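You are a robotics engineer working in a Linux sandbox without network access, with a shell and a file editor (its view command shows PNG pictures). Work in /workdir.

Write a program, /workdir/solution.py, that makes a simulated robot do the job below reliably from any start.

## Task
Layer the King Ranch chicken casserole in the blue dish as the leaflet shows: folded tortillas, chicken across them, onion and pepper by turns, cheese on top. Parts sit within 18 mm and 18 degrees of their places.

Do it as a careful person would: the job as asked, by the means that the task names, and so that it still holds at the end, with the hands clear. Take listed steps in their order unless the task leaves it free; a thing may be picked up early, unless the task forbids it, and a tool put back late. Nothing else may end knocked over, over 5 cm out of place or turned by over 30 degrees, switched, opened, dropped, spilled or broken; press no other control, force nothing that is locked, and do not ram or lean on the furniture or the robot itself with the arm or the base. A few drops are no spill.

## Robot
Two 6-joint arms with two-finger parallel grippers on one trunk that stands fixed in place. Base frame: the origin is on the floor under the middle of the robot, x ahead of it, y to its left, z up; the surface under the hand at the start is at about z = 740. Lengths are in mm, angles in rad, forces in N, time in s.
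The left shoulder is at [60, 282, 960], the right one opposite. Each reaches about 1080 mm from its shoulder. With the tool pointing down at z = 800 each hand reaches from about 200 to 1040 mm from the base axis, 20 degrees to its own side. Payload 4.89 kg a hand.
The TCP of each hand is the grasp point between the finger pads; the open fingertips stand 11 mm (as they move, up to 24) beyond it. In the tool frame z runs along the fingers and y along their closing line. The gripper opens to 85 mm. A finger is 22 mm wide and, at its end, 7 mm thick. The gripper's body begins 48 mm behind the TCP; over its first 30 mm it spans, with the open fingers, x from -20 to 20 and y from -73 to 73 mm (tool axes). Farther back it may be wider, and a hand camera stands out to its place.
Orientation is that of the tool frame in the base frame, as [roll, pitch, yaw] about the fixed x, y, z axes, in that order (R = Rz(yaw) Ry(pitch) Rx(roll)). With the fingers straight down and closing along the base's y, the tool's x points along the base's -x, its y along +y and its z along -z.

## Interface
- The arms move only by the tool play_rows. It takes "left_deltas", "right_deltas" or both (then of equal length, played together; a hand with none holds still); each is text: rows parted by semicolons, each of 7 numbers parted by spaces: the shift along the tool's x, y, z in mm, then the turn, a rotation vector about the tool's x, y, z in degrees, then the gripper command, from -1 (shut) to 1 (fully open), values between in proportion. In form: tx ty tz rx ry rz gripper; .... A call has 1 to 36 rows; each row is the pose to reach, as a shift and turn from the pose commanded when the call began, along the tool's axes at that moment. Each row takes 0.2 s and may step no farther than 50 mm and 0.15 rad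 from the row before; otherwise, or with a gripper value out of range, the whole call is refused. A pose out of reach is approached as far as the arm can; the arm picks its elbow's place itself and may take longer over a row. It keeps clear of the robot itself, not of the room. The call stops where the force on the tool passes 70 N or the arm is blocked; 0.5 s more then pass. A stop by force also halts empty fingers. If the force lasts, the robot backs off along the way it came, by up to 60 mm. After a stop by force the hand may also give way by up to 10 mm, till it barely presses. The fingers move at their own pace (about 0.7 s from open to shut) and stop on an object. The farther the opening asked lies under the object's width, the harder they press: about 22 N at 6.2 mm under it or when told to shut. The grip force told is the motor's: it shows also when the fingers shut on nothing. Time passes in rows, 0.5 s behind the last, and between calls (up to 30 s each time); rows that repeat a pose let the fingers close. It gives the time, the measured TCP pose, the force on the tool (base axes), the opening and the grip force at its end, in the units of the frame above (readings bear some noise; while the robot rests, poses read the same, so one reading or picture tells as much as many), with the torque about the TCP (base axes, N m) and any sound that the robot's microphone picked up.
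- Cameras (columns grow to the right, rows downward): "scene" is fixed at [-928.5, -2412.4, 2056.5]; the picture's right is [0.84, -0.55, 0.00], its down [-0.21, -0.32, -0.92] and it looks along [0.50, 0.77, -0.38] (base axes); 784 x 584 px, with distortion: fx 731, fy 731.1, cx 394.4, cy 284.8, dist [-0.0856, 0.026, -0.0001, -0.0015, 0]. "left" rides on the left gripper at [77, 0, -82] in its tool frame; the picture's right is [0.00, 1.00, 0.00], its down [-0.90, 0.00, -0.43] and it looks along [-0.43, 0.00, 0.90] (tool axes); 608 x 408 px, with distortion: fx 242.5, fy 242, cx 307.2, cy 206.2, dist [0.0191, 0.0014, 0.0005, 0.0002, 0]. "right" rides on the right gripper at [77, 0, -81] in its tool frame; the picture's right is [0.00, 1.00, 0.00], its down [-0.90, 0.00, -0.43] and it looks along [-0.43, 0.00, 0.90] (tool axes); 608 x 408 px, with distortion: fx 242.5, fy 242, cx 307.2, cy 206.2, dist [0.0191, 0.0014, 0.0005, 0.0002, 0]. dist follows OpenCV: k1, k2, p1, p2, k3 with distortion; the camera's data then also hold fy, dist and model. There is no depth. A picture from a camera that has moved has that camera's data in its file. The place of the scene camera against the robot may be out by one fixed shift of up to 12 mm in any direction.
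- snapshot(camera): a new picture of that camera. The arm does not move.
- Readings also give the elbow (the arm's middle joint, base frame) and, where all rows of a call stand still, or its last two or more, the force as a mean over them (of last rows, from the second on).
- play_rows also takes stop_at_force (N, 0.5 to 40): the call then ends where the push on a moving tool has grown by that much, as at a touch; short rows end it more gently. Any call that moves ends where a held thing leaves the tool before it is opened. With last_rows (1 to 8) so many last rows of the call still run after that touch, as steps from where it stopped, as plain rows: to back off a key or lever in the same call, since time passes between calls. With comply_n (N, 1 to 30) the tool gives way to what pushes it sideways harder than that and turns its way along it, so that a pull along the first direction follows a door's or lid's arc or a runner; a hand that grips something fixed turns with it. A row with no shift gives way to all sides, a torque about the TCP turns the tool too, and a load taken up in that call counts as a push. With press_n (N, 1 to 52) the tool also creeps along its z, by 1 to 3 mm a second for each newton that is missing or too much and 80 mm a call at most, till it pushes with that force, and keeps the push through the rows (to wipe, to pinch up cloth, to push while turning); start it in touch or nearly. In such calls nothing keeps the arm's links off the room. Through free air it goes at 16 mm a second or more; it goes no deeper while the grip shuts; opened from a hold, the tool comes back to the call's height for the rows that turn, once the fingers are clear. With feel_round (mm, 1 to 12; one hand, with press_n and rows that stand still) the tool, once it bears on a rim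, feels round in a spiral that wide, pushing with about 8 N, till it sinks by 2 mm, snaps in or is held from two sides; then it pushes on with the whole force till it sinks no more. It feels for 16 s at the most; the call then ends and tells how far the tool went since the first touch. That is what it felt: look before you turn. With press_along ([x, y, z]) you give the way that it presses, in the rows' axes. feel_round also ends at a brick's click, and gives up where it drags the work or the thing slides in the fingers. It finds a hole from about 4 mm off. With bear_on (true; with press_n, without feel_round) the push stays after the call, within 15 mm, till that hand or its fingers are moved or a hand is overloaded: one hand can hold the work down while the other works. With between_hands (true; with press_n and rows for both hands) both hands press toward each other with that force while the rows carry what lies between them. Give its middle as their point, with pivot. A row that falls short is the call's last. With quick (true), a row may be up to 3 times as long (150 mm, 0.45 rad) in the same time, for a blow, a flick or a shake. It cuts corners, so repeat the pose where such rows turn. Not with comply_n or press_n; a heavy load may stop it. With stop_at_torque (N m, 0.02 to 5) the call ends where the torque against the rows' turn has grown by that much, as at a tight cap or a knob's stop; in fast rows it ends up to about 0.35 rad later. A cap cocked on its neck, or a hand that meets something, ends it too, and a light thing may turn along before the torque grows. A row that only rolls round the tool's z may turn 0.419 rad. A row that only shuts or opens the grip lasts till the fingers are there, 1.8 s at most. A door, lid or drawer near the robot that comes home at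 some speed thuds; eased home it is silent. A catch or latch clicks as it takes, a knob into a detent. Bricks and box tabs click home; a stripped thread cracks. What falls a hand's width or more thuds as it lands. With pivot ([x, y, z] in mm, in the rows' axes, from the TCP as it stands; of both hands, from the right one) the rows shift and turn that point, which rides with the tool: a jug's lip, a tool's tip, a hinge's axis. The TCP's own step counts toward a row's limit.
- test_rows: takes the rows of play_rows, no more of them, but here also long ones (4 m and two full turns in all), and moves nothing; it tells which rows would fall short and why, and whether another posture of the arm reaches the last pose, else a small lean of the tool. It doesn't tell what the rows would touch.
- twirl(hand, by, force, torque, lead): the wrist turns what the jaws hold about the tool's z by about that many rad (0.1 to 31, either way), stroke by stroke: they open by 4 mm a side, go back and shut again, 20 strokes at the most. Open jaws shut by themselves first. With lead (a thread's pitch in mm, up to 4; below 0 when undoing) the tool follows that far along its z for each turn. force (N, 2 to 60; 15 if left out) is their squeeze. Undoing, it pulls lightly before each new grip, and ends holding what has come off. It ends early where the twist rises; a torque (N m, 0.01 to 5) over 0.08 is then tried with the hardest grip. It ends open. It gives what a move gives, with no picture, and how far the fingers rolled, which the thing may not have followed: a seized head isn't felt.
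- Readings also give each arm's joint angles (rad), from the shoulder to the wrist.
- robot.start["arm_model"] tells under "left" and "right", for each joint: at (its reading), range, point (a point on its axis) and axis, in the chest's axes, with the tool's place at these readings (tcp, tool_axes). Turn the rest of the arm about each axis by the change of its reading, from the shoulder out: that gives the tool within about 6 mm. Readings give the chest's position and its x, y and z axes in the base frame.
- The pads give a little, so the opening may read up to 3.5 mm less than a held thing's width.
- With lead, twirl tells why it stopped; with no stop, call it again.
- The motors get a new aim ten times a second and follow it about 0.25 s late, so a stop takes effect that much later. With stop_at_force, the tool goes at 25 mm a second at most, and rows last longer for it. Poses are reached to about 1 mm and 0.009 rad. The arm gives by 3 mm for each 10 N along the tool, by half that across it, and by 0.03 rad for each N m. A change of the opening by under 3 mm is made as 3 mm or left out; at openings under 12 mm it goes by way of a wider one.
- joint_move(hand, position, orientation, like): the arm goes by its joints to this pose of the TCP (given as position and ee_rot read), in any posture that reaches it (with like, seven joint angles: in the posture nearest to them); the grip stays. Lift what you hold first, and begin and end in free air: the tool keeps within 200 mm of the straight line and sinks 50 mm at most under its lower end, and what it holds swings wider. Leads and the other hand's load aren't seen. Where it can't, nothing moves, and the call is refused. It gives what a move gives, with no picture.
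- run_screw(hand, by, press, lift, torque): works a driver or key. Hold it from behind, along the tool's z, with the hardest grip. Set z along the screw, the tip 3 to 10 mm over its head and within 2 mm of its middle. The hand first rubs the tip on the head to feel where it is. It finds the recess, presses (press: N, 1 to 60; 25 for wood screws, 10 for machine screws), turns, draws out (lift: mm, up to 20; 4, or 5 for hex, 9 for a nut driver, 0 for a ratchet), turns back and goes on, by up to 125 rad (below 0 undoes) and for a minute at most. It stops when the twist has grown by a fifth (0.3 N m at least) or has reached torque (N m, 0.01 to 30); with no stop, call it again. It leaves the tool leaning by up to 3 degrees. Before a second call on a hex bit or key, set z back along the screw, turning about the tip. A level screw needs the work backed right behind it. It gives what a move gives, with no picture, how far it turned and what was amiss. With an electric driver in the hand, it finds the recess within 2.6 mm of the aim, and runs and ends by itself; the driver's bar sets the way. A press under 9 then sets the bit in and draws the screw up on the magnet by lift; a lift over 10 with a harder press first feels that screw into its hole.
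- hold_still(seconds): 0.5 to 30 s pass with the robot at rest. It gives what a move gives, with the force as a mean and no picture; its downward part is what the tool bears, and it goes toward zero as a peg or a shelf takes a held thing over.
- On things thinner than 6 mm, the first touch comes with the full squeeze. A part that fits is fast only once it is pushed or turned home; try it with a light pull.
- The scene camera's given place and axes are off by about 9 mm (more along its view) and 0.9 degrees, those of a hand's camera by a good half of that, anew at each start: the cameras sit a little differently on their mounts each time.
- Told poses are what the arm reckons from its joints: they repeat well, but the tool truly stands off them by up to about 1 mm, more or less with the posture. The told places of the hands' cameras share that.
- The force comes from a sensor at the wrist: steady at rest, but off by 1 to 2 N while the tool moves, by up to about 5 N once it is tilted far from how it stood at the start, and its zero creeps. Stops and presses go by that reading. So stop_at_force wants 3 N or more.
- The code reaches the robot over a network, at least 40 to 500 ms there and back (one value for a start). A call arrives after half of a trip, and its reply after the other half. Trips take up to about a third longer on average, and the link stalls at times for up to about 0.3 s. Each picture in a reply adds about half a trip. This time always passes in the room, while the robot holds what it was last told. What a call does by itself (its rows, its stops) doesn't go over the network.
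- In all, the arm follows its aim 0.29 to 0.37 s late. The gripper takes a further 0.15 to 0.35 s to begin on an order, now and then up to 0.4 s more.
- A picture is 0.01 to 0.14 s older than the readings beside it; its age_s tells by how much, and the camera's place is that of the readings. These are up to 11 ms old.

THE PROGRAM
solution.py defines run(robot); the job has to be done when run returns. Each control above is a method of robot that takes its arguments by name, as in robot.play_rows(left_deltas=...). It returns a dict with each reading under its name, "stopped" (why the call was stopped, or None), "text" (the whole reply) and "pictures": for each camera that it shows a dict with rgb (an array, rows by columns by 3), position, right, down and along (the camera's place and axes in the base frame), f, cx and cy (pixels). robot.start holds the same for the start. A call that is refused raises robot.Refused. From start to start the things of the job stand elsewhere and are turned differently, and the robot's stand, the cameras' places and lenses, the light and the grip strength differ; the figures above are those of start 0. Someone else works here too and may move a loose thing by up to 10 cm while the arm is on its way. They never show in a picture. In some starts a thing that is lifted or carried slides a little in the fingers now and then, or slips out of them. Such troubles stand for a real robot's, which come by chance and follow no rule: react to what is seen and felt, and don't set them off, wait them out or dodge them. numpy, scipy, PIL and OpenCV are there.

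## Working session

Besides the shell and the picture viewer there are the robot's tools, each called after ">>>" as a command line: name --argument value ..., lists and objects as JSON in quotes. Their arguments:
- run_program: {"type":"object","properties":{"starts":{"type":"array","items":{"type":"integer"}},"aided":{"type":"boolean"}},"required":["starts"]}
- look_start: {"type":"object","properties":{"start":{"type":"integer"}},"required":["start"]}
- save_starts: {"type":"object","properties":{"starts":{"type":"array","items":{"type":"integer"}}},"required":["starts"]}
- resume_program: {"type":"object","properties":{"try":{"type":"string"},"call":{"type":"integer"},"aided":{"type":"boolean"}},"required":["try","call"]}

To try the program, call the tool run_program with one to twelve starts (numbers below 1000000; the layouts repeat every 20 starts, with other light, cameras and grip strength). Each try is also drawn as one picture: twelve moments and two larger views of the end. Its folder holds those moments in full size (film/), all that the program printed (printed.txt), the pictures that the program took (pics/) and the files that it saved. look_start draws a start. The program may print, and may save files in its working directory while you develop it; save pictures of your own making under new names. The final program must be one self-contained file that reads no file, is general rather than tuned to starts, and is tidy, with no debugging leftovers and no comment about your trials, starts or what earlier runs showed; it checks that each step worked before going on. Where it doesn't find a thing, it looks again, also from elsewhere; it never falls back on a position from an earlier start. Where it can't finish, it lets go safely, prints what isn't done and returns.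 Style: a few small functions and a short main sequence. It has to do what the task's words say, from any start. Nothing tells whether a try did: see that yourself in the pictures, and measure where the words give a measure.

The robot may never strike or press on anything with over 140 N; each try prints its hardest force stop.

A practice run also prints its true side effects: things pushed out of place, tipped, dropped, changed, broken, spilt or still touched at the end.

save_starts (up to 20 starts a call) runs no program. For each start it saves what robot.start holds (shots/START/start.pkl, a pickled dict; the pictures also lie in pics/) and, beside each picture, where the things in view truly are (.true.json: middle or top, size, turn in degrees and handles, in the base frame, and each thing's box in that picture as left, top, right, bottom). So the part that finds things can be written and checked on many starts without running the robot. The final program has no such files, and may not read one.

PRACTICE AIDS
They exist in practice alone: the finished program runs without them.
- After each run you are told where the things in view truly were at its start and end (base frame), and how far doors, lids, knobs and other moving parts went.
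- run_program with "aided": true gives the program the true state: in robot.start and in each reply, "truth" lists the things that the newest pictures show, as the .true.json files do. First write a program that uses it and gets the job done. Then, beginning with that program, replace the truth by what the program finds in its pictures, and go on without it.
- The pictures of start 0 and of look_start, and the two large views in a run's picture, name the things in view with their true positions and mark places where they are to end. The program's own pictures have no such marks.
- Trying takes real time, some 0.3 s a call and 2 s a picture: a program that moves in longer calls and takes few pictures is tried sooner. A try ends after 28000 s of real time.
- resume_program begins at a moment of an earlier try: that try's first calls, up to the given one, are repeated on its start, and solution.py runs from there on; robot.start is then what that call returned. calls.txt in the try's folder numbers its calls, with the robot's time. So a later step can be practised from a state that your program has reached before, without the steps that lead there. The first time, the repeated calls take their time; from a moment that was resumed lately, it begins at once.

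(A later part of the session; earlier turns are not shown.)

```bash
cd /workdir/dev; cat p3_see.py p4_find.py
```

```text
# ---------------------------------------------------------------- seeing

class View:
    """A hand camera's picture, with the pose of the camera and the pixels that the hand hides."""

    def __init__(self, picture, tool, opening, correction, cast, bias=0):
        self.picture, self.cast = picture, cast
        self.told = pose(np.subtract(picture["position"], bias))
        self.told[:3, :3] = Rotation.from_matrix(
            np.c_[picture["right"], picture["down"], picture["along"]]).as_matrix()
        self.pose = self.told @ correction
        self.log = np.log(cv2.GaussianBlur(picture["rgb"].astype(np.float32), (0, 0), 0.8) + 10)
        hidden = np.zeros(self.log.shape[:2], np.uint8)
        for finger in fingers(round(opening)):
            hidden |= self.silhouette(finger.shape, tool @ finger.pose)[0]
        hidden[-45:] = 1
        self.clear = 1 - cv2.dilate(hidden, np.ones((15, 15), np.uint8), borderValue=1)

    def project(self, points, camera=None):
        camera = self.pose if camera is None else camera
        local = (points - camera[:3, 3]) @ camera[:3, :3]
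        x, y = np.moveaxis(np.clip(local[..., :2] / np.maximum(local[..., 2:], 1), -4, 4), -1, 0)
        lens, square = self.picture, x * x + y * y
        k1, k2, p1, p2, k3 = lens["dist"]
        scale = 1 + square * (k1 + square * (k2 + square * k3))
        return np.stack([lens["cx"] + lens["f"] * (x * scale + 2 * p1 * x * y + p2 * (square + 2 * x * x)),
                         lens["cy"] + lens["fy"] * (y * scale + 2 * p2 * x * y + p1 * (square + 2 * y * y))], -1)

    def shows(self, point):
        local = (point - self.pose[:3, 3]) @ self.pose[:3, :3]
        return 60 < local[2] < 600 and sample(self.clear, self.project(point)[None, None]).any()

    def colour(self, solid):
        """The solid's green and blue over its red, as logarithms; None where glare hides them."""
        inside = self.log[(self.silhouette(solid.shape, solid.pose)[0] & self.clear) > 0]
        unclipped = inside[inside.max(1) < np.log(258)]
        if len(unclipped) <= len(inside) * 0.4:
            return None
        return np.median(unclipped[:, 1:] - unclipped[:, :1], 0) - self.cast

    def channel(self, shape, pixels):
        """The pixels in the shape's tint, and what to take off them so that a food stands out from the blue dish."""
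        logs = sample(self.log, pixels)
        blue = np.maximum(logs[..., 2] - logs[..., 0] - np.float32(self.cast[1] + 0.65), 0)
        return logs @ np.float32(shape.tint), 5 * blue * (shape in FOODS)

    def silhouette(self, shape, at):
        """The mask that the shape covers, and the pixels of its skin."""
        rings = self.project(carry(at, shape.rings))
        mask = np.zeros(self.log.shape[:2], np.uint8)
        for share in np.linspace(0, len(rings) - 1, 5 * len(rings) - 4):
            lower, weight = int(share), share % 1
            ring = rings[lower] * (1 - weight) + rings[min(lower + 1, len(rings) - 1)] * weight
            cv2.fillPoly(mask, [np.rint(ring * 8).astype(np.int32)], 1, shift=3)
        return cv2.morphologyEx(mask, cv2.MORPH_CLOSE, np.ones((3, 3), np.uint8)), rings.reshape(-1, 2)


def sample(image, pixels):
    pixels = pixels.astype(np.float32)
    return cv2.remap(image, pixels[..., 0], pixels[..., 1], cv2.INTER_LINEAR, borderMode=cv2.BORDER_REPLICATE)


def in_sight(points, eye, solids):
    """Which points can be seen from the eye past the solids."""
    rays = points[:, None] + unit(eye - points)[:, None] * np.arange(6, 120, 4)[:, None]
    return gap(rays, solids).min(1) > 0.5


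class Edges:
    """Where a view shows the edges that a solid's silhouette should have, within reach (mm)."""

    def __init__(self, view, solid, reach, blockers):
        mask, pixels = view.silhouette(solid.shape, solid.pose)
        contours = cv2.findContours(mask, cv2.RETR_EXTERNAL, cv2.CHAIN_APPROX_NONE)[0]
        contour = max(contours, key=len)[::-1, 0].astype(float) if contours else np.zeros((1, 2))
        normals = outward(gaussian_filter1d(contour, 2, axis=0, mode="wrap"))[::3]
        nearest = cKDTree(pixels).query(contour[::3] + normals)[1]
        per_mm = view.picture["f"] / max((solid.centre - view.pose[:3, 3]) @ view.pose[:3, 2], 60)
        span = int(reach * per_mm) + 3
        steps = np.arange(-span, span + 1)
        lines = pixels[nearest, None] + normals[:, None] * steps[:, None]
        channel, blue = view.channel(solid.shape, lines)
        channel = gaussian_filter1d(channel - blue * (blue[:, span + 3, None] > 0), 0.7, axis=0, mode="wrap")
        clear = sample(view.clear, lines)
        fall = -gaussian_filter1d(channel, 1.0, axis=1, order=1, mode="nearest") * clear
        likely = np.maximum(fall, 0) * np.exp(-2 * (steps / span) ** 2)
        near_peak = np.abs(steps - steps[likely.argmax(1), None]) <= 2
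        weights = np.maximum(fall, 1e-6) ** 3 * near_peak
        shift = (weights * steps).sum(1) / weights.sum(1)
        anchors = solid.shape.rings.reshape(-1, 3)[nearest]
        seen = (clear[:, span] > 0) & (sample(view.clear, contour[None, ::3])[0] > 0)
        seen &= in_sight(carry(solid.pose, anchors), view.pose[:3, 3], blockers)
        self.view, self.share, self.grain = view, seen.mean() * (len(contour) > 30), max(1, per_mm / 1.3)
        self.anchors, self.normals = anchors[seen], normals[seen]
        self.found = (pixels[nearest] + normals * shift[:, None])[seen]
        self.strength = np.clip((fall * near_peak).max(1) / 0.04, 0, 1)[seen]

    def misfit(self, at, camera=None):
        return ((self.view.project(carry(at, self.anchors), camera) - self.found) * self.normals).sum(1) / self.grain


def solve(misfit, weights, values, slack, scale):
    """Robust least squares for values that are expected to lie within about slack of zero."""
    first = misfit(values)
    slopes = np.array([(misfit(values + 0.1 * step) - first) / 0.1 for step in np.eye(len(values))]).T
    prior, change = np.diag(4 / np.square(slack)), np.zeros(len(values))
    for softness in (3, 2, 1, 1):
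        trust = weights / (scale ** 2 + ((first + slopes @ change) / softness) ** 2) / 4
        change = -np.linalg.solve((slopes.T * trust) @ slopes + prior, slopes.T @ (trust * first) + prior @ values)
    return values + change


def fit(solid, views, blockers, slack, reaches=(12, 9, 6, 5, 4, 3, 3)):
    """The solid moved onto its edges in the views, and the share of its outline that agrees."""
    def moved(values):
        return solid.pose @ twist(values[:6])

    def misfit(values):
        at = moved(values)
        return np.concatenate([e.misfit(at) for e in edges]) + values[6]

    values = np.zeros(7)
    for reach in reaches:
        edges = [Edges(view, Solid(solid.shape, moved(values)), reach, blockers) for view in views]
        strength = np.concatenate([e.strength for e in edges])
        stiff = np.r_[1, 1, 1, 0.05, 0.05, 1, 1] if reach > 5 else 1
        values = solve(misfit, strength, values, np.r_[slack, 0.5] * stiff, 0.3 + reach / 4)
    agreement = (strength / (1 + (misfit(values) / 1.8) ** 4)).sum() / max(len(strength), 1)
    return Solid(solid.shape, moved(values)), agreement * min(1, max(e.share for e in edges) / 0.5)


def furniture(dish):
    """The dish's wall, sauce and handles, and the board that it stands on."""
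    parts = ((DISH, (0, 0, 36)), (SAUCE, (0, 0, 4)), (HANDLE, (0, 153, 60)), (HANDLE, (0, -153, 60)),
             (BOARD, (70, 0, -7)))
    return [Solid(shape, dish @ pose(at)) for shape, at in parts]


def calibrate(views, dish):
    """Fit the dish's place and the error of the camera's mount together to views of the dish."""
    def placed(values):
        return dish @ pose((*values[:2], 0), values[2])

    def misfit(values):
        solids, correction = furniture(placed(values)), twist(values[3:9])
        return np.concatenate([e.misfit(solids[i].pose, e.view.told @ correction) + values[9 + i]
                               for i, e in edges])

    values = np.zeros(11)
    for reach in (20, 20, 14, 9, 6, 4, 3, 2):
        wall, sauce, *rest = furniture(placed(values))
        for view in views:
            view.pose = view.told @ twist(values[3:9])
        edges = [(i, Edges(view, solid, reach, blockers)) for view in views
                 for i, (solid, blockers) in enumerate(((wall, rest[:2]), (sauce, [wall])))]
        strength = np.concatenate([e.strength for _, e in edges])
        values = solve(misfit, strength, values, np.r_[30, 30, 10, 7, 7, 12, 0.8, 0.8, 0.8, 1, 1], 0.3 + reach / 4)
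    return placed(values), twist(values[3:9]), np.mean(np.abs(misfit(values)) < 1.6)


# ---------------------------------------------------------------- finding

CELL = 3.0
SCAN_HEIGHT = 9
FLAT, FREE = (20, 20, 1, 1, 1, 20), (20, 20, 15, 40, 25, 20)


@lru_cache(maxsize=None)
def template(shape, yaw):
    """The slopes that the shape's outline leaves in a plan view."""
    outline = shape.outline @ pose(yaw=yaw)[:2, :2].T
    half = int(np.hypot(*shape.extent[:2]) / CELL) + 1
    slopes = np.zeros((2 * half + 1, 2 * half + 1, 2), np.float32)
    np.add.at(slopes, tuple(np.rint(outline / CELL).astype(int).T + half), -outward(outline) / len(outline))
    return slopes


def scan(view, shapes, low, high, hidden=()):
    """Rough poses (score, solid) of the shapes in a box, seen in a plan view at the box's floor."""
    grid = np.stack(np.meshgrid(*(np.arange(low[i], high[i], CELL) for i in (0, 1)), low[2], indexing="ij"), -1)
    grid = grid[:, :, 0]
    pixels, clear = view.project(grid), view.clear.copy()
    for solid in hidden:
        clear &= 1 - view.silhouette(solid.shape, solid.pose)[0]
    valid = (sample(clear, pixels) > 0) & (np.linalg.norm(grid - view.pose[:3, 3], axis=-1) < 650)
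    if valid.sum() < 100:
        return []
    window = np.ix_(*(np.arange(at.min(), at.max() + 1) for at in np.nonzero(valid)))
    guesses = []
    for shape in shapes:
        plan = cv2.GaussianBlur(np.subtract(*view.channel(shape, pixels[window])), (0, 0), 0.9)
        slopes = np.stack(np.gradient(plan), -1)
        slopes *= valid[window][..., None] / np.sqrt((slopes ** 2).sum(-1, keepdims=True) + 0.06 ** 2)
        half = len(template(shape, 0)) // 2
        slopes = np.pad(slopes, ((half, half), (half, half), (0, 0)))
        yaws = range(0, 360 if shape in (ONION, *PEPPERS) else 180, 10)
        scores = np.array([cv2.matchTemplate(slopes, template(shape, yaw), cv2.TM_CCORR) for yaw in yaws])
        best = scores.max(0)
        for i, j in np.argwhere((best > 0.4) & (best == cv2.dilate(best, np.ones((15, 15))))):
            guesses.append((best[i, j], Solid(shape, pose(grid[window][i, j], yaws[scores[:, i, j].argmax()]))))
    return sorted(guesses, key=lambda guess: -guess[0])


def colour_match(view, solid):
    """1 where the picture has the food's colour inside its outline, falling toward 0 for others."""
    colour = view.colour(solid)
    if colour is None:
        return 0.0 if solid.shape in PEPPERS else 0.95
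    spread = np.array([0.03, 0.1]) + 0.2 * np.abs(solid.shape.colour)
    return np.exp(-max(0, np.linalg.norm((colour - solid.shape.colour) / spread) - 1.3) ** 2 / 4)


def flap_outward(part, views):
    """The tortilla turned so that the curved edge of its flap lies toward +y."""
    def crease(at):
        lines = np.stack([arc(radius, 35, 145, (0, -50), 40) for radius in np.arange(64, 78)], 1)
        total = 0
        for view in views:
            pixels = view.project(carry(at, np.insert(lines, 2, 5, 2)))
            bend = gaussian_filter1d(sample(view.log, pixels).mean(2), 1.2, axis=1, order=2)[:, 3:-3]
            total += (np.abs(gaussian_filter1d(bend, 1.5, axis=0)).max(1) * sample(view.clear, pixels).min(1)).sum()
        return total

    return Solid(TORTILLA, max((part.pose, part.pose @ pose(yaw=180)), key=crease))


def postures(guess, eye, board):
    """The ways in which a guessed part may lie, the likeliest first: (pose, slack of the fit)."""
    def at_height(z):
        at = guess.pose.copy()
        at[:3, 3] += (guess.centre - eye) * (z - guess.centre[2]) / (guess.centre[2] - eye[2])
        return at

    floor = guess.centre[2] - SCAN_HEIGHT if board.plan_gap(guess.centre) < 0 else TABLE
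    lying = at_height(floor + guess.shape.height / 2)
    yield from ((lying, FLAT), (lying, FREE))
    edge = board.plan_gap(guess.centre + np.insert(arc(10, 0, 345), 2, 0, 1))
    if abs(edge.mean()) < 29:
        downhill, leaning = pose(yaw=15 * edge.argmax()), at_height(TABLE + 17)
        leaning[:3, :3] = (downhill @ pose(pitch=22) @ downhill.T @ leaning)[:3, :3]
        yield leaning, FREE
    if guess.shape in PEPPERS:
        yield from ((at_height(floor + 12) @ pose(roll=roll), (20, 20, 20, 10, 20, 25)) for roll in (90, -90))
    for pitch, roll in ((24, 0), (-24, 0), (0, 28), (0, -28)):
        yield at_height(floor + 18) @ pose(pitch=pitch, roll=roll), FREE


def refine(shape, starts, views, fixed, neighbours=()):
    """How sure the best fit from these starts is, and the part as fitted."""
    board, blockers, fits = fixed[4], [fixed[0], *neighbours], []
    for at, slack in starts:
        part, sure = fit(Solid(shape, at), views, blockers, slack)
        if 0.5 < sure and tilt(part.pose) > 12:
            part, sure = fit(part, views, blockers, slack, (5, 5, 4, 3))
        sunk = max(-gap(part.hull(), fixed).min() - 2, 0)
        part.pose[2, 3] += sunk
        fits.append((sure + 0.03 * (slack is FLAT) - 0.02 * sunk - 0.001 * min(tilt(part.pose), 20), part))
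        sure, part = max(fits, key=lambda entry: entry[0])
        if sure > (0.99, 0.95, 0.85)[min(len(fits), 3) - 1] + 0.1 * (shape in PEPPERS and len(fits) in (3, 4)):
            break
        if sure < 0.25 and shape not in PEPPERS:
            break
    if tilt(part.pose) > 55 and (part.centre - board.centre) / BOARD.extent ** 2 @ part.pose[:3, 2] < 0:
        part.pose = part.pose @ pose(pitch=180)
    return sure * max(colour_match(view, part) for view in views), part


def overlap(one, other):
    """Whether two solids take up much the same room."""
    outlines = [cv2.convexHull(np.float32(part.hull()[:, :2])) for part in (one, other)]
    return cv2.intersectConvexConvex(*outlines)[0] > 0.55 * min(map(cv2.contourArea, outlines))


def find(views, boxes, known, fixed):
    """The parts that the views show in the boxes or near their known places, the surest first."""
    fitted, tried = [], []
    for old in known:
        seeing = [view for view in views if view.shows(old.centre)]
        laid = fixed[1].plan_gap(old.centre) < 0 and tilt(old.pose) < 4
        if seeing:
            starts = [(old.pose, slack) for slack in ((FLAT,) if laid else (FLAT, FREE))]
            sure, part = refine(old.shape, starts, seeing, fixed, [other for other in known if other is not old])
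            fitted.append((sure + 0.1 * laid, part))
    guesses = [(score * colour_match(view, guess) ** 0.5, guess, view)
               for view, box in product(views, boxes) for score, guess in scan(view, *box)]
    for score, guess, view in sorted(guesses, key=lambda entry: -entry[0]):
        repeat = sum(guess.shape is old.shape and np.linalg.norm(guess.centre - old.centre) < 15 for old in tried)
        if score < 0.55 or repeat > 1 or any(sure > 0.85 and overlap(guess, part) for sure, part in fitted):
            continue
        tried.append(guess)
        seeing = [v for v in views if v is view or v.shows(guess.centre)]
        fitted.append(refine(guess.shape, postures(guess, view.pose[:3, 3], fixed[4]), seeing, fixed))
    parts = []
    for sure, part in sorted(fitted, key=lambda entry: -entry[0]):
        if sure > 0.72 and not any(overlap(part, other) for other in parts):
            parts.append(flap_outward(part, views) if part.shape is TORTILLA else part)
            parts[-1].sure = sure
    return parts


def find_load(view, tool, load):
    """The held part in the tool's frame, moved to where the view shows it if it has slid along the pads."""
    def slid(shift):
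        return Solid(load.shape, pose((shift, 0, 0)) @ load.pose)

    def agreement(shift):
        part, sure = fit(Solid(load.shape, tool @ slid(shift).pose), [view], [], (0.7,) * 6, (4, 3))
        return sure * colour_match(view, part)

    shifts = np.arange(-45, 46, 3)
    scores = np.array([agreement(shift) for shift in shifts])
    clearly = scores.max() > max(0.5, scores[np.abs(shifts) <= 3].max() + 0.08)
    return slid(shifts[scores.argmax()]) if clearly else load


def find_leaflet(views, dish):
    """The leaflet that leans behind the board."""
    guesses = [dish @ pose((275, y, -12), pitch=-60) @ pose((148.5, 0, -40)) for y in range(-140, 141, 70)]
    fits = [fit(Solid(LEAFLET, at), views, [], (30, 60, 20, 5, 0.1, 5), (60, 45, 30, 15, 8, 5, 5, 4)) for at in guesses]
    return max(fits, key=lambda result: result[1])[0]
```

```bash
cd /workdir/dev; cat p5_arm.py p6_plan.py
```

```text
# ---------------------------------------------------------------- moving

CRUISE = TABLE + 102
WIDE = 85


class Stuck(Exception):
    """The job cannot go on."""


def lean_and_yaw(tool):
    """A tool's turn, split into its lean from straight down (a rotation vector) and its yaw."""
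    axis = np.cross((0, 0, -1), tool[:3, 2])
    lean = unit(axis) * np.degrees(np.arctan2(np.linalg.norm(axis), -tool[2, 2]))
    return lean, heading((twist(np.r_[0, 0, 0, -lean]) @ tool @ DOWN)[:3, 0])


def line(start, goal, step=40.0):
    """Poses from start to goal, short enough apart for a row each."""
    move = untwist(np.linalg.inv(start) @ goal)
    count = int(max(np.linalg.norm(move[:3]) / step, np.linalg.norm(move[3:]) / 7)) + 1
    return [start @ twist(move * i / count) for i in range(1, count + 1)]


class Arm:
    """One arm with its gripper and its camera."""

    def __init__(self, robot, side):
        self.robot, self.side, self.sign = robot, side, 1 if side == "left" else -1
        self.base = np.add(robot.start["chest position"], (60, 420 * self.sign, 0))
        self.rest = pose(self.base + (290, -30 * self.sign, 110)) @ DOWN
        self.correction, self.cast, self.bias = np.eye(4), np.zeros(2), np.zeros(3)
        self.wall, self.asked, self.load = np.inf, WIDE, None
        self.read(robot.start)

    def read(self, reply):
        self.pose = pose(reply[f"{self.side}_position"] - self.bias, *np.degrees(reply[f"{self.side}_ee_rot"][::-1]))
        self.opening, self.squeeze = reply[f"{self.side}_gripper_width"], reply[f"{self.side}_gripper_force"]

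    def posture(self, tool):
        """Where the forearm ends, seen from the arm's base, the arm's bearing, and the wrist's roll."""
        centre = carry(tool, np.array([0, 0, -242.0])) - self.base
        bearing = np.arctan2(centre[1], centre[0]) + self.sign * np.arcsin(133.5 / max(np.hypot(*centre[:2]), 134))
        normal = np.array([-np.sin(bearing), np.cos(bearing), 0])
        link = unit(np.cross(tool[:3, 2], normal))
        roll = np.degrees(np.arctan2(link @ tool[:3, 1], -link @ tool[:3, 0]))
        return centre - 100 * link + 133.5 * self.sign * normal, np.degrees(bearing), roll

    def reaches(self, tool):
        end, _, roll = self.posture(tool)
        leftmost = max(end[1] + self.base[1], carry(tool, np.array([0, 0, -290.0]))[1])
        return (np.linalg.norm(end) < 808 and np.hypot(*end[:2]) > 110 and abs(roll) < 163
                and leftmost < self.wall - 82 and end[2] + self.base[2] > CRUISE + 10)

    def play(self, poses, **options):
        """Go through the poses; False if the arm was stopped on the way."""
        for first in range(0, len(poses), 36):
            here = np.linalg.inv(self.pose)
            rows = ";".join(" ".join(f"{value:.3f}" for value in (*untwist(here @ at), self.asked / 42.5 - 1))
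                            for at in poses[first:first + 36])
            reply = self.robot.play_rows(**{f"{self.side}_deltas": rows}, **options)
            self.read(reply)
            if reply["stopped"]:
                return False
        return True

    def grip(self, opening):
        self.asked = min(opening, WIDE)
        self.play([self.pose] * 2)

    def holds(self, force=1.2):
        return self.squeeze > force and self.opening > self.asked + 0.3

    def raised(self, tool):
        """The pose straight above this one at which hand and load pass over the dish."""
        points = hand(50) if self.load is None else np.vstack([hand(50), self.load.hull()])
        return pose((0, 0, max(0, CRUISE - carry(tool, points)[:, 2].min()))) @ tool

    def travel(self, goal):
        """Go up, across and down to the goal, turning the way that the wrist allows."""
        ends = np.array([np.r_[at[:3, 3], *lean_and_yaw(at)] for at in (self.raised(self.pose), self.raised(goal))])
        for end, at in zip(ends, (self.pose, goal)):
            _, bearing, roll = self.posture(at)
            end[6] = bearing - roll + wrap(end[6] - bearing + roll)
        change = ends[1] - ends[0]
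        count = int(max(np.linalg.norm(change[:3]) / 42, (np.linalg.norm(change[3:6]) + abs(change[6])) / 7)) + 1
        across = [self.raised(twist(at[:6]) @ pose(yaw=at[6]) @ DOWN) for at in np.linspace(*ends, count + 1)]
        poses = line(self.pose, across[0]) + across + line(across[-1], goal) + [goal]
        return self.play(poses) and np.linalg.norm(self.pose[:3, 3] - goal[:3, 3]) < 12

    def ease(self, goal, slow=18.0, step=2.0):
        """Go straight to the goal, the last stretch slowly, stopping at a touch; tells how far short it ended."""
        way = goal[:3, 3] - self.pose[:3, 3]
        near = pose(-unit(way) * min(slow, np.linalg.norm(way))) @ goal
        if not self.play(line(self.pose, near, 30) + line(near, goal, step) + [goal], stop_at_force=4):
            self.play([pose(-unit(way) * 1.5) @ self.pose] * 2)
        return np.linalg.norm(goal[:3, 3] - self.pose[:3, 3])

    def let_go(self, opening):
        """Open the jaws, back out along the fingers and rise."""
        self.grip(opening)
        self.load = None
        back = self.pose @ pose((0, 0, -28))
        self.play(line(self.pose, back, 7) + line(back, self.raised(back)))

    def set_down(self):
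        """Empty the hand: a load that is still held is lowered until it touches, and let go."""
        if self.load and self.holds():
            height = carry(self.pose, self.load.hull())[:, 2].min() - TABLE
            self.ease(pose((0, 0, -height)) @ self.pose, slow=height)
            self.let_go(self.opening + 8)
        self.load = None

    def snapshot(self):
        picture = self.robot.snapshot(camera=self.side)["pictures"][self.side]
        return View(picture, self.pose, min(self.opening, WIDE), self.correction, self.cast, self.bias)

    def look(self, point, stations):
        """Views of a point from camera stations (x, y, z from the point, yaw), leaning where reach is short."""
        views = []
        for *offset, yaw in stations:
            tools = [pose(point, pitch=pitch, roll=roll) @ pose(offset) @ pose(yaw=yaw) @ DOWN @ pose(-CAMERA_AT)
                     for pitch, roll in ((0, 0), (-10, 0), (0, 10), (-20, 0), (-10, 10), (-30, 0), (0, 20), (-20, 20))]
            tool = next((tool for tool in map(self.raised, tools) if self.reaches(tool)), None)
            if tool is not None:
                self.asked = WIDE
                self.travel(tool)
                views.append(self.snapshot())
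        return views


# ---------------------------------------------------------------- planning

Grasp = namedtuple("Grasp", "cost tool width opening weak held goal")
Release = namedtuple("Release", "cost tool part")
LET_GO = 5
BUDGET = 50.0


def tightness(points, obstacles):
    """Infinite where the points touch something, and else the higher the less room they have."""
    nearest = gap(points, obstacles).min()
    if nearest < 0.4:
        return np.inf
    return 10 * max(0, 1.4 - nearest) + 1.5 * max(0, 6 - gap(points + (0, 0, 5), obstacles).min())


def around(at, solids):
    """The solids that a hand working at this pose could meet."""
    return [solid for solid in solids
            if np.linalg.norm(solid.centre - at[:3, 3]) < 130 + np.linalg.norm(solid.shape.extent)]


def plan_release(arm, held, width, goal, obstacles, budget=BUDGET):
    """The best way to let go of a held part at its goal: leaning, shifted or higher where room is short."""
    to_tool = np.linalg.inv(held.pose)
    along = (goal @ to_tool)[:3, 0]
    across = unit(np.cross((0, 0, 1), along))
    on_edge = abs(held.pose[2, 2]) < 0.5
    leans = (32, -32, 40, -40) if on_edge else (0, 5, -5, 10, -10, 15, -15, 20, -20)
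    options = [(0.4 * abs(shift) + 0.06 * shift ** 2 + 0.25 * abs(lean) + 0.6 * abs(pitch) + 0.35 * drop,
                shift, lean, pitch, drop)
               for shift, lean, pitch, drop in product((0, 2.5, -2.5, 5, -5, 8, -8), leans, (0, 12, -12),
                                                       (1.5, 4.5, 8, 12))]
    obstacles = around(goal, obstacles)
    if not on_edge and abs(arm.posture(goal @ to_tool)[2]) > 165:
        return None
    best = Release(budget, None, None)
    for cost, shift, lean, pitch, drop in sorted(options):
        if cost >= best.cost:
            break
        part = Solid(held.shape, twist(np.r_[goal[:3, 3] + across * shift, along * lean + across * pitch])
                     @ pose(-goal[:3, 3]) @ goal)
        part.pose[2, 3] += goal[2, 3] - held.shape.height / 2 + drop - part.hull()[:, 2].min()
        tool = part.pose @ to_tool
        if arm.reaches(tool):
            cost += tightness(np.vstack([carry(tool, hand(min(round(width) + LET_GO, WIDE))), part.hull()]), obstacles)
            if cost < best.cost and arm.reaches(pose((0, 0, 80)) @ tool):
                best = Release(cost, tool, part)
    return best if best.part else None


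@lru_cache(maxsize=None)
def grasp_options(shape, standing):
    """The ways to take a part, the best first, as (cost, seat, width, pitch, roll, depth, opening, flip, weak).

    standing is 0 for a part that lies flat, and 1 or -1 as its y points up or down.
    """
    def weakness(lack):
        return 0.3 * abs(lack) + 0.25 * max(0, lack - 2) ** 2 + 2 * max(0, lack + 2.5 - shape.height / 2)

    places, options = shape.seats, []
    if standing:
        places = [(pose(seat[:3, 3], roll=-90 * standing), shape.height, abs(poorness - 3))
                  for seat, _, poorness in places]
    for (seat, width, poorness), pitch, roll, shallow, (spare, narrowness), flip in product(
            places, (0, 15, -15, 30, -30), (0, 4, -4, 8, -8, 12, -12, 17, -17, 24, -24), (-3, -1.5, *range(9)),
            ((14, 0), (9, 1.5), (6, 4)), (0, 180)):
        depth, step = shape.height / 2 - 2.5 - shallow, width / 2 * np.sin(np.radians(abs(roll)))
        if shallow + step < shape.height - 5:
            cost = poorness + 0.12 * abs(pitch) + 0.2 * abs(roll) + weakness(shallow + step) + weakness(shallow - step)
            options.append((cost + narrowness, seat, width, pitch, roll, depth, min(width + spare, WIDE), flip,
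                            shallow + step > shape.height / 2 - 2))
    return sorted(options, key=lambda option: option[0])


def plan_grasp(arm, part, obstacles, goals=(), budget=BUDGET):
    """The best way to take a part; with goals, the best from which it can also be laid at one of them."""
    best, releases, near = Grasp(budget, *[None] * 6), {}, around(part.pose, obstacles)
    standing = np.sign(part.pose[2, 1]) * (tilt(part.pose) > 55)
    for cost, seat, width, pitch, roll, depth, opening, flip, weak in grasp_options(part.shape, standing):
        if cost >= best.cost:
            break
        into_seat = pose(yaw=flip) @ DOWN @ pose((0, 0, depth - fingertip(width)))
        tool = part.pose @ seat @ pose(pitch=pitch, roll=roll) @ into_seat
        tips = carry(tool, hand(width)[:18])
        if gap(tips, near).min() < 0.4 or not arm.reaches(tool):
            continue
        points = np.vstack([carry(tool, hand(opening)), tips])
        cost += 0.06 * tilt(tool) + tightness(points, near)
        way = [-tool[:3, 2] * back for back in (12, 25, 40)] + [(0, 0, up) for up in (12, 25, 45)]
        if (cost >= best.cost or not arm.reaches(pose((0, 0, 80)) @ tool)
                or any(gap(points + step, near).min() < 0.4 for step in way)):
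            continue
        held = Solid(part.shape, np.linalg.inv(seat @ pose(pitch=pitch) @ into_seat))
        for goal in goals:
            key = id(seat), pitch, flip, round(depth / 2), id(goal)
            if key not in releases:
                releases[key] = plan_release(arm, held, width, goal, obstacles, best.cost - cost)
            if releases[key] and cost + releases[key].cost < best.cost:
                best = Grasp(cost + releases[key].cost, tool, width, opening, weak, held, goal)
        if not goals:
            best = Grasp(cost, tool, width, opening, weak, held, None)
    return best if best.held else None


def plan_drag(arm, part, obstacles):
    """For a part that is hard to take: the shut fingers' pose on top of it, and the way to draw it clear."""
    near, hull = around(part.pose, obstacles), part.hull() + (0, 0, 4)
    top = carry(part.pose, part.shape.seats[0][0][:3, 3]) + (0, 0, part.shape.height / 2)
    bearing = heading(top - arm.base)
    tools = [pose(top, bearing, -lean) @ pose(yaw=heading(part.pose[:3, 0]) - bearing + turn) @ DOWN
             @ pose((0, 0, -fingertip(0) - lean / 7)) for lean in (0, 15, 30) for turn in (0, 180, 90, -90)]
    tools = [tool for tool in tools if arm.reaches(tool) and arm.reaches(pose((0, 0, 80)) @ tool)]
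    best, touching = (20, None), min(gap(hull, near).min(), 1) - 1
    for length, direction in product((25, 45, 70), range(0, 360, 30)):
        way = pose(yaw=direction)[:3, 0] * length
        steps = np.linspace(0, 1, 8)[:, None, None] * way
        clear = next((tool for tool in tools if arm.reaches(pose(way) @ tool)
                      and gap(carry(tool, hand(0)) + steps, near).min() > 2), None)
        if clear is not None and gap(hull + steps, near).min() > touching:
            moved = Solid(part.shape, pose(way) @ part.pose)
            grasp = plan_grasp(arm, moved, obstacles, budget=best[0] - length / 20)
            if grasp and not grasp.weak:
                best = grasp.cost + length / 20, (clear, way)
    return best[1]
```

```bash
cd /workdir/dev; cat p7_work.py; cat debug.py fault.py standtest.py
```

```text
# ---------------------------------------------------------------- the work

CLOSE = ((-35, 60, 195, 0), (-35, -60, 195, 0), (-105, 0, 195, 0))
HIGH = ((-70, 0, 330, 0),)
ROUND_DISH = ((-50, 0, 310, 0), (-75, -35, 350, 80), (-75, 35, 350, -80))
INTO_DISH = ((-50, 55, 245, 0), (-50, -55, 245, 0))
BOARD_TO_WALL = 630
TOLERANCE = 14


def turns(place):
    """The poses in which a part fills a place: chicken and cheese may lie either way round."""
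    return [place.pose, place.pose @ pose(yaw=180)] if place.shape in (CHICKEN, CHEESE) else [place.pose]


def miss(part, place):
    """How far a part is from a place: the larger of millimetres, with height counted twice, and degrees."""
    if part.shape is not place.shape:
        return np.inf
    errors = [untwist(np.linalg.inv(at) @ part.pose) for at in turns(place)]
    return min(max(np.linalg.norm(error[:3] * (1, 1, 2)), np.linalg.norm(error[3:])) for error in errors)


class Kitchen:
    """The robot's arms and what is known of the things on the table.

    fixed holds the furniture, the leaflet and the finished layers, parts all that is still loose or
    in the layer at hand, places that layer's places, and mishaps the spots where a try went wrong.
    """

    def __init__(self, robot):
        self.arms = Arm(robot, "right"), Arm(robot, "left")
        self.busy = self.arms[1]
        self.dish, self.fixed, self.parts, self.places, self.mishaps = None, [], [], [], []

    def use(self, arm):
        """Make room for this arm."""
        if arm is not self.busy:
            self.busy.travel(self.busy.rest)
        self.busy = arm
        return arm

    def find_dish(self):
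        rim = TABLE + BOARD.height + DISH.height
        for x, y in product((630, 430, 830), (40, -260, 300)):
            for view in self.use(self.arms[y > 100]).look((x, y, TABLE), ((-85, 0, 420, 0),)):
                for _, guess in scan(view, [DISH], (250, -600, rim), (1100, 700, rim))[:3]:
                    dish, sure = fit(Solid(DISH, guess.pose @ pose((0, 0, -DISH.height / 2))), [view], [],
                                     (30, 30, 10, 1, 1, 10), (20, 14, 9, 6, 4))
                    if sure > 0.5:
                        return pose((*dish.centre[:2], rim - DISH.height), wrap(2 * heading(dish.pose[:3, 0])) / 2)
        raise Stuck("the blue dish was not found")

    def sweep(self, arm, xs, ys):
        """Views from high over the arm's side of the table."""
        return [view for x in xs for y in (ys if x == xs[0] else ys[::-1])
                for view in self.use(arm).look(carry(self.dish, np.array([x, arm.sign * y, 8.0])), HIGH)]

    def true_up(self, arm):
        """Calibrate the arm's camera on the dish, which the first arm thereby places; gives the views taken."""
        views = []
        for stations in (ROUND_DISH, INTO_DISH, HIGH):
            views += self.use(arm).look(self.dish[:3, 3], stations) + self.sweep(arm, (190, -40), (0, 300))
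            dish, correction, sure = calibrate(views, self.dish)
            if sure > 0.7:
                break
        else:
            raise Stuck(f"the {arm.side} camera does not show the dish clearly")
        if not self.fixed:
            self.dish, self.fixed = dish, furniture(dish)
        arm.correction, arm.bias = correction, dish[:3, 3] - self.dish[:3, 3]
        arm.pose[:3, 3] -= arm.bias
        for view in views:
            view.pose = pose(-arm.bias) @ view.told @ correction
        colours = (view.colour(self.fixed[1]) for view in views)
        arm.cast[:] = next((colour for colour in colours if colour is not None), 0)
        return views

    def get_ready(self):
        """Find the dish, true up both cameras on it, and find the leaflet and the parts."""
        self.dish = self.find_dish()
        self.arms[1].wall = self.dish[1, 3] + BOARD_TO_WALL
        views = [view for arm in self.arms for view in self.true_up(arm)]
        self.fixed.append(find_leaflet(views, self.dish))
        self.note(views, self.dish[:3, 3], 700)

    def note(self, views, middle, radius, inside=False, astray=False):
        """Bring the parts round a point, inside the dish or outside it, up to date; gives those seen.

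        astray also looks for parts that lie on others, on the dish's rim or on its handles.
        """
        def box(shapes, near, far, side, floor, hidden=()):
            low = np.maximum(middle[:2] - radius, self.dish[:2, 3] - (near, side))
            high = np.minimum(middle[:2] + radius, self.dish[:2, 3] + (far, side))
            return shapes, np.r_[low, floor + SCAN_HEIGHT], high, hidden

        def gone(old):
            missed = old in known and any(Edges(view, old, 3, self.fixed[:4] + found).share > 0.8 for view in views)
            displaced = any(overlap(old, part) or part.gap(old.hull()).min() < -3 for part in found)
            return missed or displaced and (old in known or not self.in_dish(old))

        at_hand = [food for food in FOODS if food in [place.shape for place in self.places]]
        to_come = [food for food in FOODS if food not in [solid.shape for solid in self.fixed]]
        if inside:
            boxes = [box(at_hand, 115, 115, 165, self.places[0].hull()[:, 2].min())]
        else:
            boxes = [box(to_come, 330, 420, 620, self.dish[2, 3], [self.fixed[0], self.fixed[5]])]
        boxes += astray * [box(at_hand, 220, 220, 270, self.dish[2, 3] + height) for height in (35, 70)]
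        known = [old for old in self.parts
                 if self.in_dish(old) == inside and np.all(np.abs(old.centre - middle) < radius - 50)]
        found = [part for part in find(views, boxes, known, self.fixed) if self.in_dish(part) == inside]
        self.parts = [old for old in self.parts if not gone(old)] + found
        return found

    def in_dish(self, part):
        return self.fixed[1].plan_gap(part.centre) < 15

    def obstacles(self, without=None):
        return self.fixed + [part for part in self.parts if part is not without]

    def inspect(self, arm, astray=False):
        """See how the layer at hand lies in the dish."""
        middle = self.dish[:3, 3]
        views = self.use(arm).look(middle, INTO_DISH + astray * HIGH)
        self.note(views, middle, 280, inside=True, astray=astray)
        if astray:
            self.note(views, middle, 280, astray=True)

    def look_round(self, arm, point):
        """Look for a part that has been moved, dropped or dragged near a point."""
        spot = np.r_[point[:2], self.dish[2, 3]]
        if self.fixed[1].plan_gap(spot) > -30:
            self.note(arm.look(spot + (0, 0, 50), CLOSE[:2] + HIGH), spot, 260, astray=True)
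        if self.fixed[1].plan_gap(spot) < 30:
            self.inspect(arm, astray=True)

    def search(self, again):
        """Look over the dish and the whole table afresh, from other places each time."""
        self.inspect(self.busy, astray=True)
        xs, ys = ((200, -100), (40, 330)) if again % 2 else ((260, 60, -160), (140, 430))
        for arm in sorted(self.arms, key=lambda arm: arm is not self.busy):
            self.note(self.sweep(arm, xs, ys), self.dish[:3, 3], 700)

    def examine(self, arm, part):
        """The part as it is seen from close by; None if it is no longer there."""
        views = self.use(arm).look(part.centre, CLOSE)
        found = [new for new in self.note(views, part.centre, 190, self.in_dish(part))
                 if new.shape is part.shape and np.linalg.norm(new.centre - part.centre) < 35]
        if not found:
            self.mishaps.append(part.centre)
            self.look_round(arm, part.centre)
        return found[0] if found else None

    def tries(self, part):
        return sum(np.linalg.norm(part.centre - spot) < 20 for spot in self.mishaps)

    def arms_for(self, part):
        """The arms that may work on a part, that of its own side first."""
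        side = part.centre[1] - self.dish[1, 3]
        return [arm for arm in self.arms[::-1 if side > 0 else 1] if arm.sign * side > -150]

    def plan(self, parts, place):
        """The best (part, arm, grasp) for a place; failing that, one by which to lay a part down better."""
        pairs = [(part, arm) for part in parts for arm in self.arms_for(part)]
        for goals in (turns(place), ()):
            best, budget = None, BUDGET
            for part, arm in pairs:
                extra = 3 * (arm is not self.busy) + 8 * self.tries(part)
                if not goals or tilt(part.pose) < 55:
                    grasp = plan_grasp(arm, part, self.obstacles(part), goals, budget - extra)
                    if grasp:
                        best, budget = (part, arm, grasp), grasp.cost + extra
            if best:
                return best
        return None

    def drag(self, part):
        """Draw a part into the open, with the shut fingers lightly on top of it; False if there is no way to."""
        for arm in self.arms_for(part):
            tool, way = plan_drag(arm, part, self.obstacles(part)) or (None, None)
            if tool is not None:
                self.use(arm).asked = 0
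                if arm.travel(pose((0, 0, 25)) @ tool):
                    arm.ease(pose((0, 0, -8)) @ tool, step=1)
                    arm.play([arm.pose] * 4 + line(arm.pose, pose(way) @ arm.pose, 3),
                             press_n=4, press_along=list(-arm.pose[2, :3]))
                    arm.travel(arm.raised(arm.pose))
                self.mishaps.append(part.centre)
                part.pose = pose(way) @ part.pose
                self.look_round(arm, part.centre)
                return True
        return False

    def pick(self, arm, part, grasp):
        """Take the part, if it is still where it was, and lift it; False if that did not work."""
        above, leeway = grasp.tool @ pose((0, 0, -40)), self.tries(part)
        self.use(arm).asked = grasp.opening
        if not arm.travel(above):
            return False
        seen, sure = fit(part, [arm.snapshot()], self.fixed[:1], (10, 10, 1, 1, 1, 10))
        self.last = sure, miss(seen, part)
        if sure < 0.65 - 0.2 * leeway or miss(seen, part) > 5 + 3 * leeway:
            return False
        if arm.ease(grasp.tool @ pose((0, 0, 1.5 * min(leeway, 3)))) < 4.5 + 2.5 * leeway:
            arm.grip(grasp.width - part.shape.pinch)
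            if not arm.holds(3):
                arm.grip(arm.asked - 3)
        if not arm.holds():
            arm.let_go(grasp.opening)
            return False
        self.parts.remove(part)
        arm.load = Solid(part.shape, np.linalg.inv(arm.pose) @ grasp.tool @ grasp.held.pose)
        arm.play(line(arm.pose, pose((0, 0, 25)) @ arm.pose, 9))
        return True

    def spare_places(self, shape, near, yaw):
        """Free places on the board, the best first, each with the part turned every way."""
        grid = [(x, y, (BOARD.height + shape.height) / 2) for x in range(-130, 140, 10) for y in range(-340, 350, 10)]
        spots = carry(self.fixed[4].pose, np.array(grid))
        things = np.vstack([solid.hull() for solid in self.obstacles() if solid.shape is not BOARD])
        room = cKDTree(things[:, :2]).query(spots[:, :2])[0] * (self.fixed[1].plan_gap(spots) > 0)
        worth = np.minimum(room, shape.extent[0] + 35) - 0.05 * np.linalg.norm(spots - near, axis=1)
        return [pose(spot, yaw + turn) for spot in spots[np.argsort(-worth)[:60:12]]
                for turn in (0, 180, 45, -45, 90, -90, 135, -135)]

    def put(self, arm, width, goal):
        """Lay the load at the goal, allowing for a slide in the fingers; the part as laid, or None."""
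        for _ in range(2):
            release = plan_release(arm, arm.load, width, goal, self.obstacles())
            if not (release and arm.travel(arm.raised(release.tool)) and arm.holds()):
                return None
            before, arm.load = arm.load, find_load(arm.snapshot(), arm.pose, arm.load)
            if arm.load is before:
                break
        else:
            return None
        if arm.ease(release.tool) > 10 or not arm.holds():
            return None
        arm.let_go(round(width) + LET_GO)
        return Solid(release.part.shape, pose((*(release.part.centre - goal[:3, 3])[:2], 0)) @ goal)

    def deliver(self, arm, part, grasp, place):
        """Lay the load at its place, else on the board for a new grasp, and see where it has ended."""
        goals = [] if grasp.goal is None else [grasp.goal]
        for goal in goals + self.spare_places(part.shape, part.centre, heading(place.pose[:3, 0])):
            if not arm.holds():
                break
            laid = self.put(arm, grasp.width, goal)
            if laid:
                self.parts.append(laid)
                if self.in_dish(laid) or self.in_dish(part):
                    self.inspect(arm)
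                return
        arm.set_down()
        self.look_round(arm, arm.pose[:3, 3])

    def bring(self, place, spare):
        """One try at bringing one of the spare parts to its place."""
        part = min(spare, key=self.tries)
        part, arm, _ = self.plan(spare, place) or (part, self.arms_for(part)[0], None)
        part = self.examine(arm, part)
        if not part:
            return
        _, arm, grasp = self.plan([part], place) or (None, None, None)
        tries = self.tries(part)
        doubtful = not grasp or tries % 2 == 0 and (tries > 0 or grasp.weak)
        if not (doubtful and self.drag(part)) and grasp and self.pick(arm, part, grasp):
            self.deliver(arm, part, grasp, place)
        self.mishaps.append(part.centre)

    def lay(self, height, layer):
        """Fill the places of one layer, taking first what has gone astray in the dish."""
        self.places = [Solid(shape, self.dish @ pose((x, y, height + shape.height / 2), yaw))
                       for shape, x, y, yaw in layer]
        for again in range(len(layer) + 14):
            nearest = {place: min(self.parts, key=lambda part: miss(part, place), default=None) for place in self.places}
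            placed = {place: part for place, part in nearest.items() if part and miss(part, place) < TOLERANCE}
            empty = [place for place in self.places if place not in placed]
            loose = [part for part in self.parts if part not in placed.values()]
            if not empty:
                self.fixed, self.parts = self.fixed + list(placed.values()), loose
                return
            strays = [part for part in loose if self.in_dish(part) and part.shape in [p.shape for p in empty]]
            place = next(place for place in empty if not strays or place.shape is strays[0].shape)
            spare = strays[:1] or [part for part in loose if part.shape is place.shape]
            if spare:
                self.bring(place, spare)
            else:
                self.search(again)
        raise Stuck(f"no {place.shape.name} could be brought to its place")

    def clear_hands(self):
        self.busy.set_down()
        self.busy.travel(self.busy.rest)


def run(robot):
    kitchen, layers = Kitchen(robot), list(RECIPE)
    try:
        kitchen.get_ready()
        while layers:
            kitchen.lay(*layers[0])
            layers.pop(0)
    except (Stuck, robot.Refused) as trouble:
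        left = dict.fromkeys(shape.name for _, layer in layers for shape, *_ in layer)
        print(f"Not finished: {trouble}. Still to be laid: {', '.join(left)}.")
    kitchen.clear_hands()


# ---- development harness
import pickle, time, traceback, io
from PIL import Image
import builtins
OUT=open('log.txt','w')
def print(*a): builtins.print(*a,file=OUT,flush=True)
LOG=[];STATE={'tag':'','truth':None,'t':0}
np.set_printoptions(precision=1,suppress=True,linewidth=200)
KIND={'folded tortilla':TORTILLA,'chicken piece':CHICKEN,'half onion slice':ONION,'green pepper strip':GREEN_PEPPER,'red pepper strip':RED_PEPPER,'cheese slice':CHEESE}
def P(so): return None if so is None else '%s@%s y%.0f t%.0f'%(so.shape.name,so.centre-STATE.get('D',0),heading(so.pose[:3,0]),tilt(so.pose))
def ser(parts): return [(p.shape.name,p.pose.copy()) for p in parts]
class Proxy:
    def __init__(s,r): s.r=r;s.start=r.start;s.Refused=r.Refused;s.n=0
    def play_rows(s,**k):
        o=s.r.play_rows(**k);s.n+=1;STATE['t']=o['time_s'];STATE['n']=s.n
        side='left' if 'left_deltas' in k else 'right'
        if o['stopped']: print('   STOP',s.n,STATE['tag'],o['stopped'][:70],o[side+'_position'],o[side+'_wrist_force'],o[side+'_gripper_width'],o[side+'_gripper_force'])
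        return o
    def snapshot(s,**k):
        o=s.r.snapshot(**k);s.n+=1;STATE['truth']=o.get('truth');return o
def wrapm(cls,name,after):
    f=getattr(cls,name)
    def g(self,*a,**k):
        old=STATE['tag']
        if cls is Kitchen: STATE['tag']=name
        t0=time.process_time()
        try: r=f(self,*a,**k)
        finally: STATE['tag']=old
        STATE['cpu']=time.process_time()-t0
        after(self,r,*a,**k);return r
    setattr(cls,name,g)
def snap(arm,v):
    if arm.load and STATE['truth']:
        so=Solid(arm.load.shape,arm.pose@arm.load.pose);T=[t for t in STATE['truth'] if KIND.get(t['name']) is so.shape]
        if T:
            t=min(T,key=lambda t:np.linalg.norm(so.centre-t['centre']));e=(t['centre']-so.centre)@arm.pose[:3,:3]
            print('   inhand err',e,'yaw %.0f'%wrap(2*(t['yaw']+(0 if so.shape in(CHICKEN,CHEESE) else 90)-heading(so.pose[:3,0]))).__mul__(.5),'tilt',t['tilt'],'%.0f'%tilt(so.pose),'SLID' if np.linalg.norm(e)>4 else '')
    K=STATE['K'];pic=dict(v.picture)
    LOG.append(dict(tag=STATE['tag'],n=STATE.get('n'),side=arm.side,pic=pic,T=arm.pose.copy(),w=arm.opening,corr=arm.correction,cast=arm.cast.copy(),bias=arm.bias,truth=STATE['truth'],dish=K.dish,
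        load=arm.load and ser([arm.load])[0],parts=ser(K.parts),done=ser(K.fixed[6:]),leaflet=K.fixed[5].pose if len(K.fixed)>5 else None))
def terr(so):
    T=[t for t in STATE['truth'] or [] if KIND.get(t['name']) is so.shape]
    if not T: return ''
    t=min(T,key=lambda t:np.linalg.norm(so.centre-t['centre']));return 'err %s tilt %s'%(so.centre-t['centre'],t['tilt'])
def ready(K,r):
    STATE['D']=K.dish[:3,3]*(1,1,0);print('dish',untwist(K.dish),'bias',K.arms[1].bias,'leaflet',K.fixed[5].centre,'parts',len(K.parts),[sum(p.shape is f for p in K.parts) for f in FOODS],'cpu %.0f'%STATE['cpu'])
wrapm(Arm,'snapshot',snap)
wrapm(Arm,'grip',lambda a,r,w:print('   grip %.1f -> %.1f %.1fN'%(w,a.opening,a.squeeze)))
wrapm(Arm,'ease',lambda a,r,g,**k:r>1.5 and print('   ease short %.1f'%r))
wrapm(Arm,'travel',lambda a,r,g:r or print('   TRAVEL failed',a.side,g[:3,3],a.pose[:3,3]))
wrapm(Kitchen,'get_ready',ready)
wrapm(Kitchen,'plan',lambda K,r,parts,place:print('  plan',len(parts),P(place),'->',r and '%s cost %.1f open %d tilt %.0f held %s %s'%(r[1].side,r[2].cost,r[2].opening,tilt(r[2].tool),r[2].held.centre,'REGRASP' if r[2].goal is None else ''),'cpu %.0f'%STATE['cpu']))
wrapm(Kitchen,'examine',lambda K,r,arm,part:print('#%d t=%.0f examine'%(STATE['n'],STATE['t']),P(r) if r else 'GONE '+P(part),r and '%.2f'%r.sure,r and terr(r)))
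wrapm(Kitchen,'pick',lambda K,r,*a:print('  pick',r,'last %.2f %.1f'%getattr(K,'last',(0,0))))
wrapm(Kitchen,'put',lambda K,r,*a:print('  put',P(r)))
wrapm(Kitchen,'drag',lambda K,r,p:print('  DRAG',P(p),'cpu %.0f'%STATE['cpu']))
wrapm(Kitchen,'deliver',lambda K,r,*a:None)
wrapm(Kitchen,'note',lambda K,r,*a,**k:k.get('astray') and print('  ASTRAY',k.get('inside'),[P(p)+' %.2f '%p.sure+terr(p) for p in r if p.shape in [q.shape for q in K.places]],'cpu %.0f'%STATE['cpu']))
_fl=find_load
def find_load(v,t,load):
    r=_fl(v,t,load)
    if r is not load: print('   SLIDE seen',r.centre-load.centre)
    return r
wrapm(Kitchen,'search',lambda K,r,*a:print('  SEARCH',[sum(p.shape is f for p in K.parts) for f in FOODS]))
def insp(K,r,*a,**k):
    print('  seen',' | '.join('%s %d %d %d y%.0f t%.0f'%(p.shape.name[:3],*np.rint(p.centre-STATE['D']),heading(p.pose[:3,0]),tilt(p.pose)) for p in K.parts if K.in_dish(p)))
    T=[t for t in STATE['truth'] or [] if t['name'] in KIND and np.all(np.abs(np.array(t['centre'])-STATE['D'])[:2]<(95,145))]
    if T and K.parts:
        T=[t for t in T if KIND[t['name']] in [p.shape for p in K.parts if K.in_dish(p)]]
        print('  truth',' | '.join('%s %d %d %d y%d t%d'%(t['name'][:3],*np.rint(np.array(t['centre'])-STATE['D']),t['yaw'],t['tilt']) for t in T))
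wrapm(Kitchen,'inspect',insp)
wrapm(Kitchen,'__init__',lambda K,r,robot:STATE.update(K=K))
_run=run
def run(robot):
    try: _run(Proxy(robot))
    except Exception: print(traceback.format_exc())
    K=STATE['K']
    try:
        K.use(K.busy).look(K.dish[:3,3],HIGH);K.clear_hands()
        T=[t for t in STATE['truth'] or [] if t['name'] in KIND];bad=[];worst=0
        for h,layer in RECIPE:
            for sh,x,y,yaw in layer:
                pl=K.dish@pose((x,y,h+sh.height/2),yaw);c=[t for t in T if KIND[t['name']] is sh]
                if not c: bad.append(sh.name);continue
                t=min(c,key=lambda t:np.linalg.norm(pl[:3,3]-t['centre']));d=np.linalg.norm(pl[:3,3]-t['centre'])
                a=wrap(t['yaw']+90);a=wrap(2*a)/2 if sh in(CHICKEN,CHEESE) else a
                if max(d,abs(a),t['tilt'])>12: bad.append('%s %.0f %.0f %.0f'%(sh.name,d,a,t['tilt']))
                worst=max(worst,d,abs(a),t['tilt'])
        print('RESULT worst %.0f'%worst,bad)
    except Exception: print(traceback.format_exc())
    print('END t=%.0f cpu=%.0f'%(STATE['t'],time.process_time()))
    pickle.dump(LOG,open('log.pkl','wb'))

# ---- fault injection
import random
_travel=Arm.travel
RNG=[None]
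def travel(self,goal):
    K=STATE['K']
    if RNG[0] is None: RNG[0]=random.Random(int(1000*self.pose[0,3]+self.opening*77)+int(K.arms[1].pose[1,3]*100))
    R=RNG[0]
    if self.load and STATE['tag']=='put' and self.holds() and K.fixed[1].plan_gap(goal[:3,3])<0 and K.fixed[1].plan_gap(self.pose[:3,3])>29.9 and not STATE.get('skip') and R.random()<0.4:
        a,b=self.raised(self.pose),goal
        fs=[f for f in np.linspace(0,1,60) if K.fixed[1].plan_gap(a[:3,3]*(1-f)+b[:3,3]*f)<29.9 or f>0.999]
        f=R.uniform(max(0,fs[0]-0.15),1)
        mid=a@twist(untwist(np.linalg.inv(a)@b)*f)
        if not self.reaches(mid): mid=pose(mid[:3,3]-b[:3,3])@b
        _travel(self,self.raised(mid));ask=self.asked;self.asked=min(85,ask+25);self.play([self.pose]*3);self.grip(ask)
        print('  FAULT dropped at',self.pose[:3,3]-STATE['D']);STATE['skip']=True
        return False
    if self.load and STATE['tag']=='put': STATE['skip']=False
    return _travel(self,goal)
Arm.travel=travel

def tr(arm,what):
    o=arm.robot.snapshot(camera=arm.side);c=arm.pose[:3,3]
    T=[t for t in o['truth'] if 'pepper' in t['name']]
    if T:
        t=min(T,key=lambda t:np.linalg.norm(c-t['centre']));print('     ',what,t['centre'],t['yaw'],t['tilt'],t['foot_top_z'],'tcp',c)
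def let_go(self,opening):
    tr(self,'before');self.grip(opening);tr(self,'open');self.load=None
    for k in range(6):
        self.play(line(self.pose,self.pose@pose((0,0,-7)),7.1));tr(self,'back%d'%(7*k+7))
    self.play(line(self.pose,self.raised(self.pose)))
Arm.let_go=let_go
_prl=plan_release
def _run(robot):
    K=Kitchen(robot);K.get_ready()
    h,layer=RECIPE[2];K.places=[Solid(shape,K.dish@pose((x,y,h+shape.height/2),yaw)) for shape,x,y,yaw in layer]
    for k in range(3):
        st=[p for p in K.parts if p.shape in PEPPERS and (tilt(p.pose)>55 or k and p.shape is sh)]
        if not st: break
        sh=st[0].shape;p=K.examine(K.arms[1],st[0])
        if not p or tilt(p.pose)<55: continue
        print('rocker' if p.pose[2,1]>0 else 'arch')
        place=[q for q in K.places if q.shape is sh][0]
        _,arm,g=K.plan([p],place)
        if K.pick(arm,p,g): K.deliver(arm,p,g,place)
    K.clear_hands()
```

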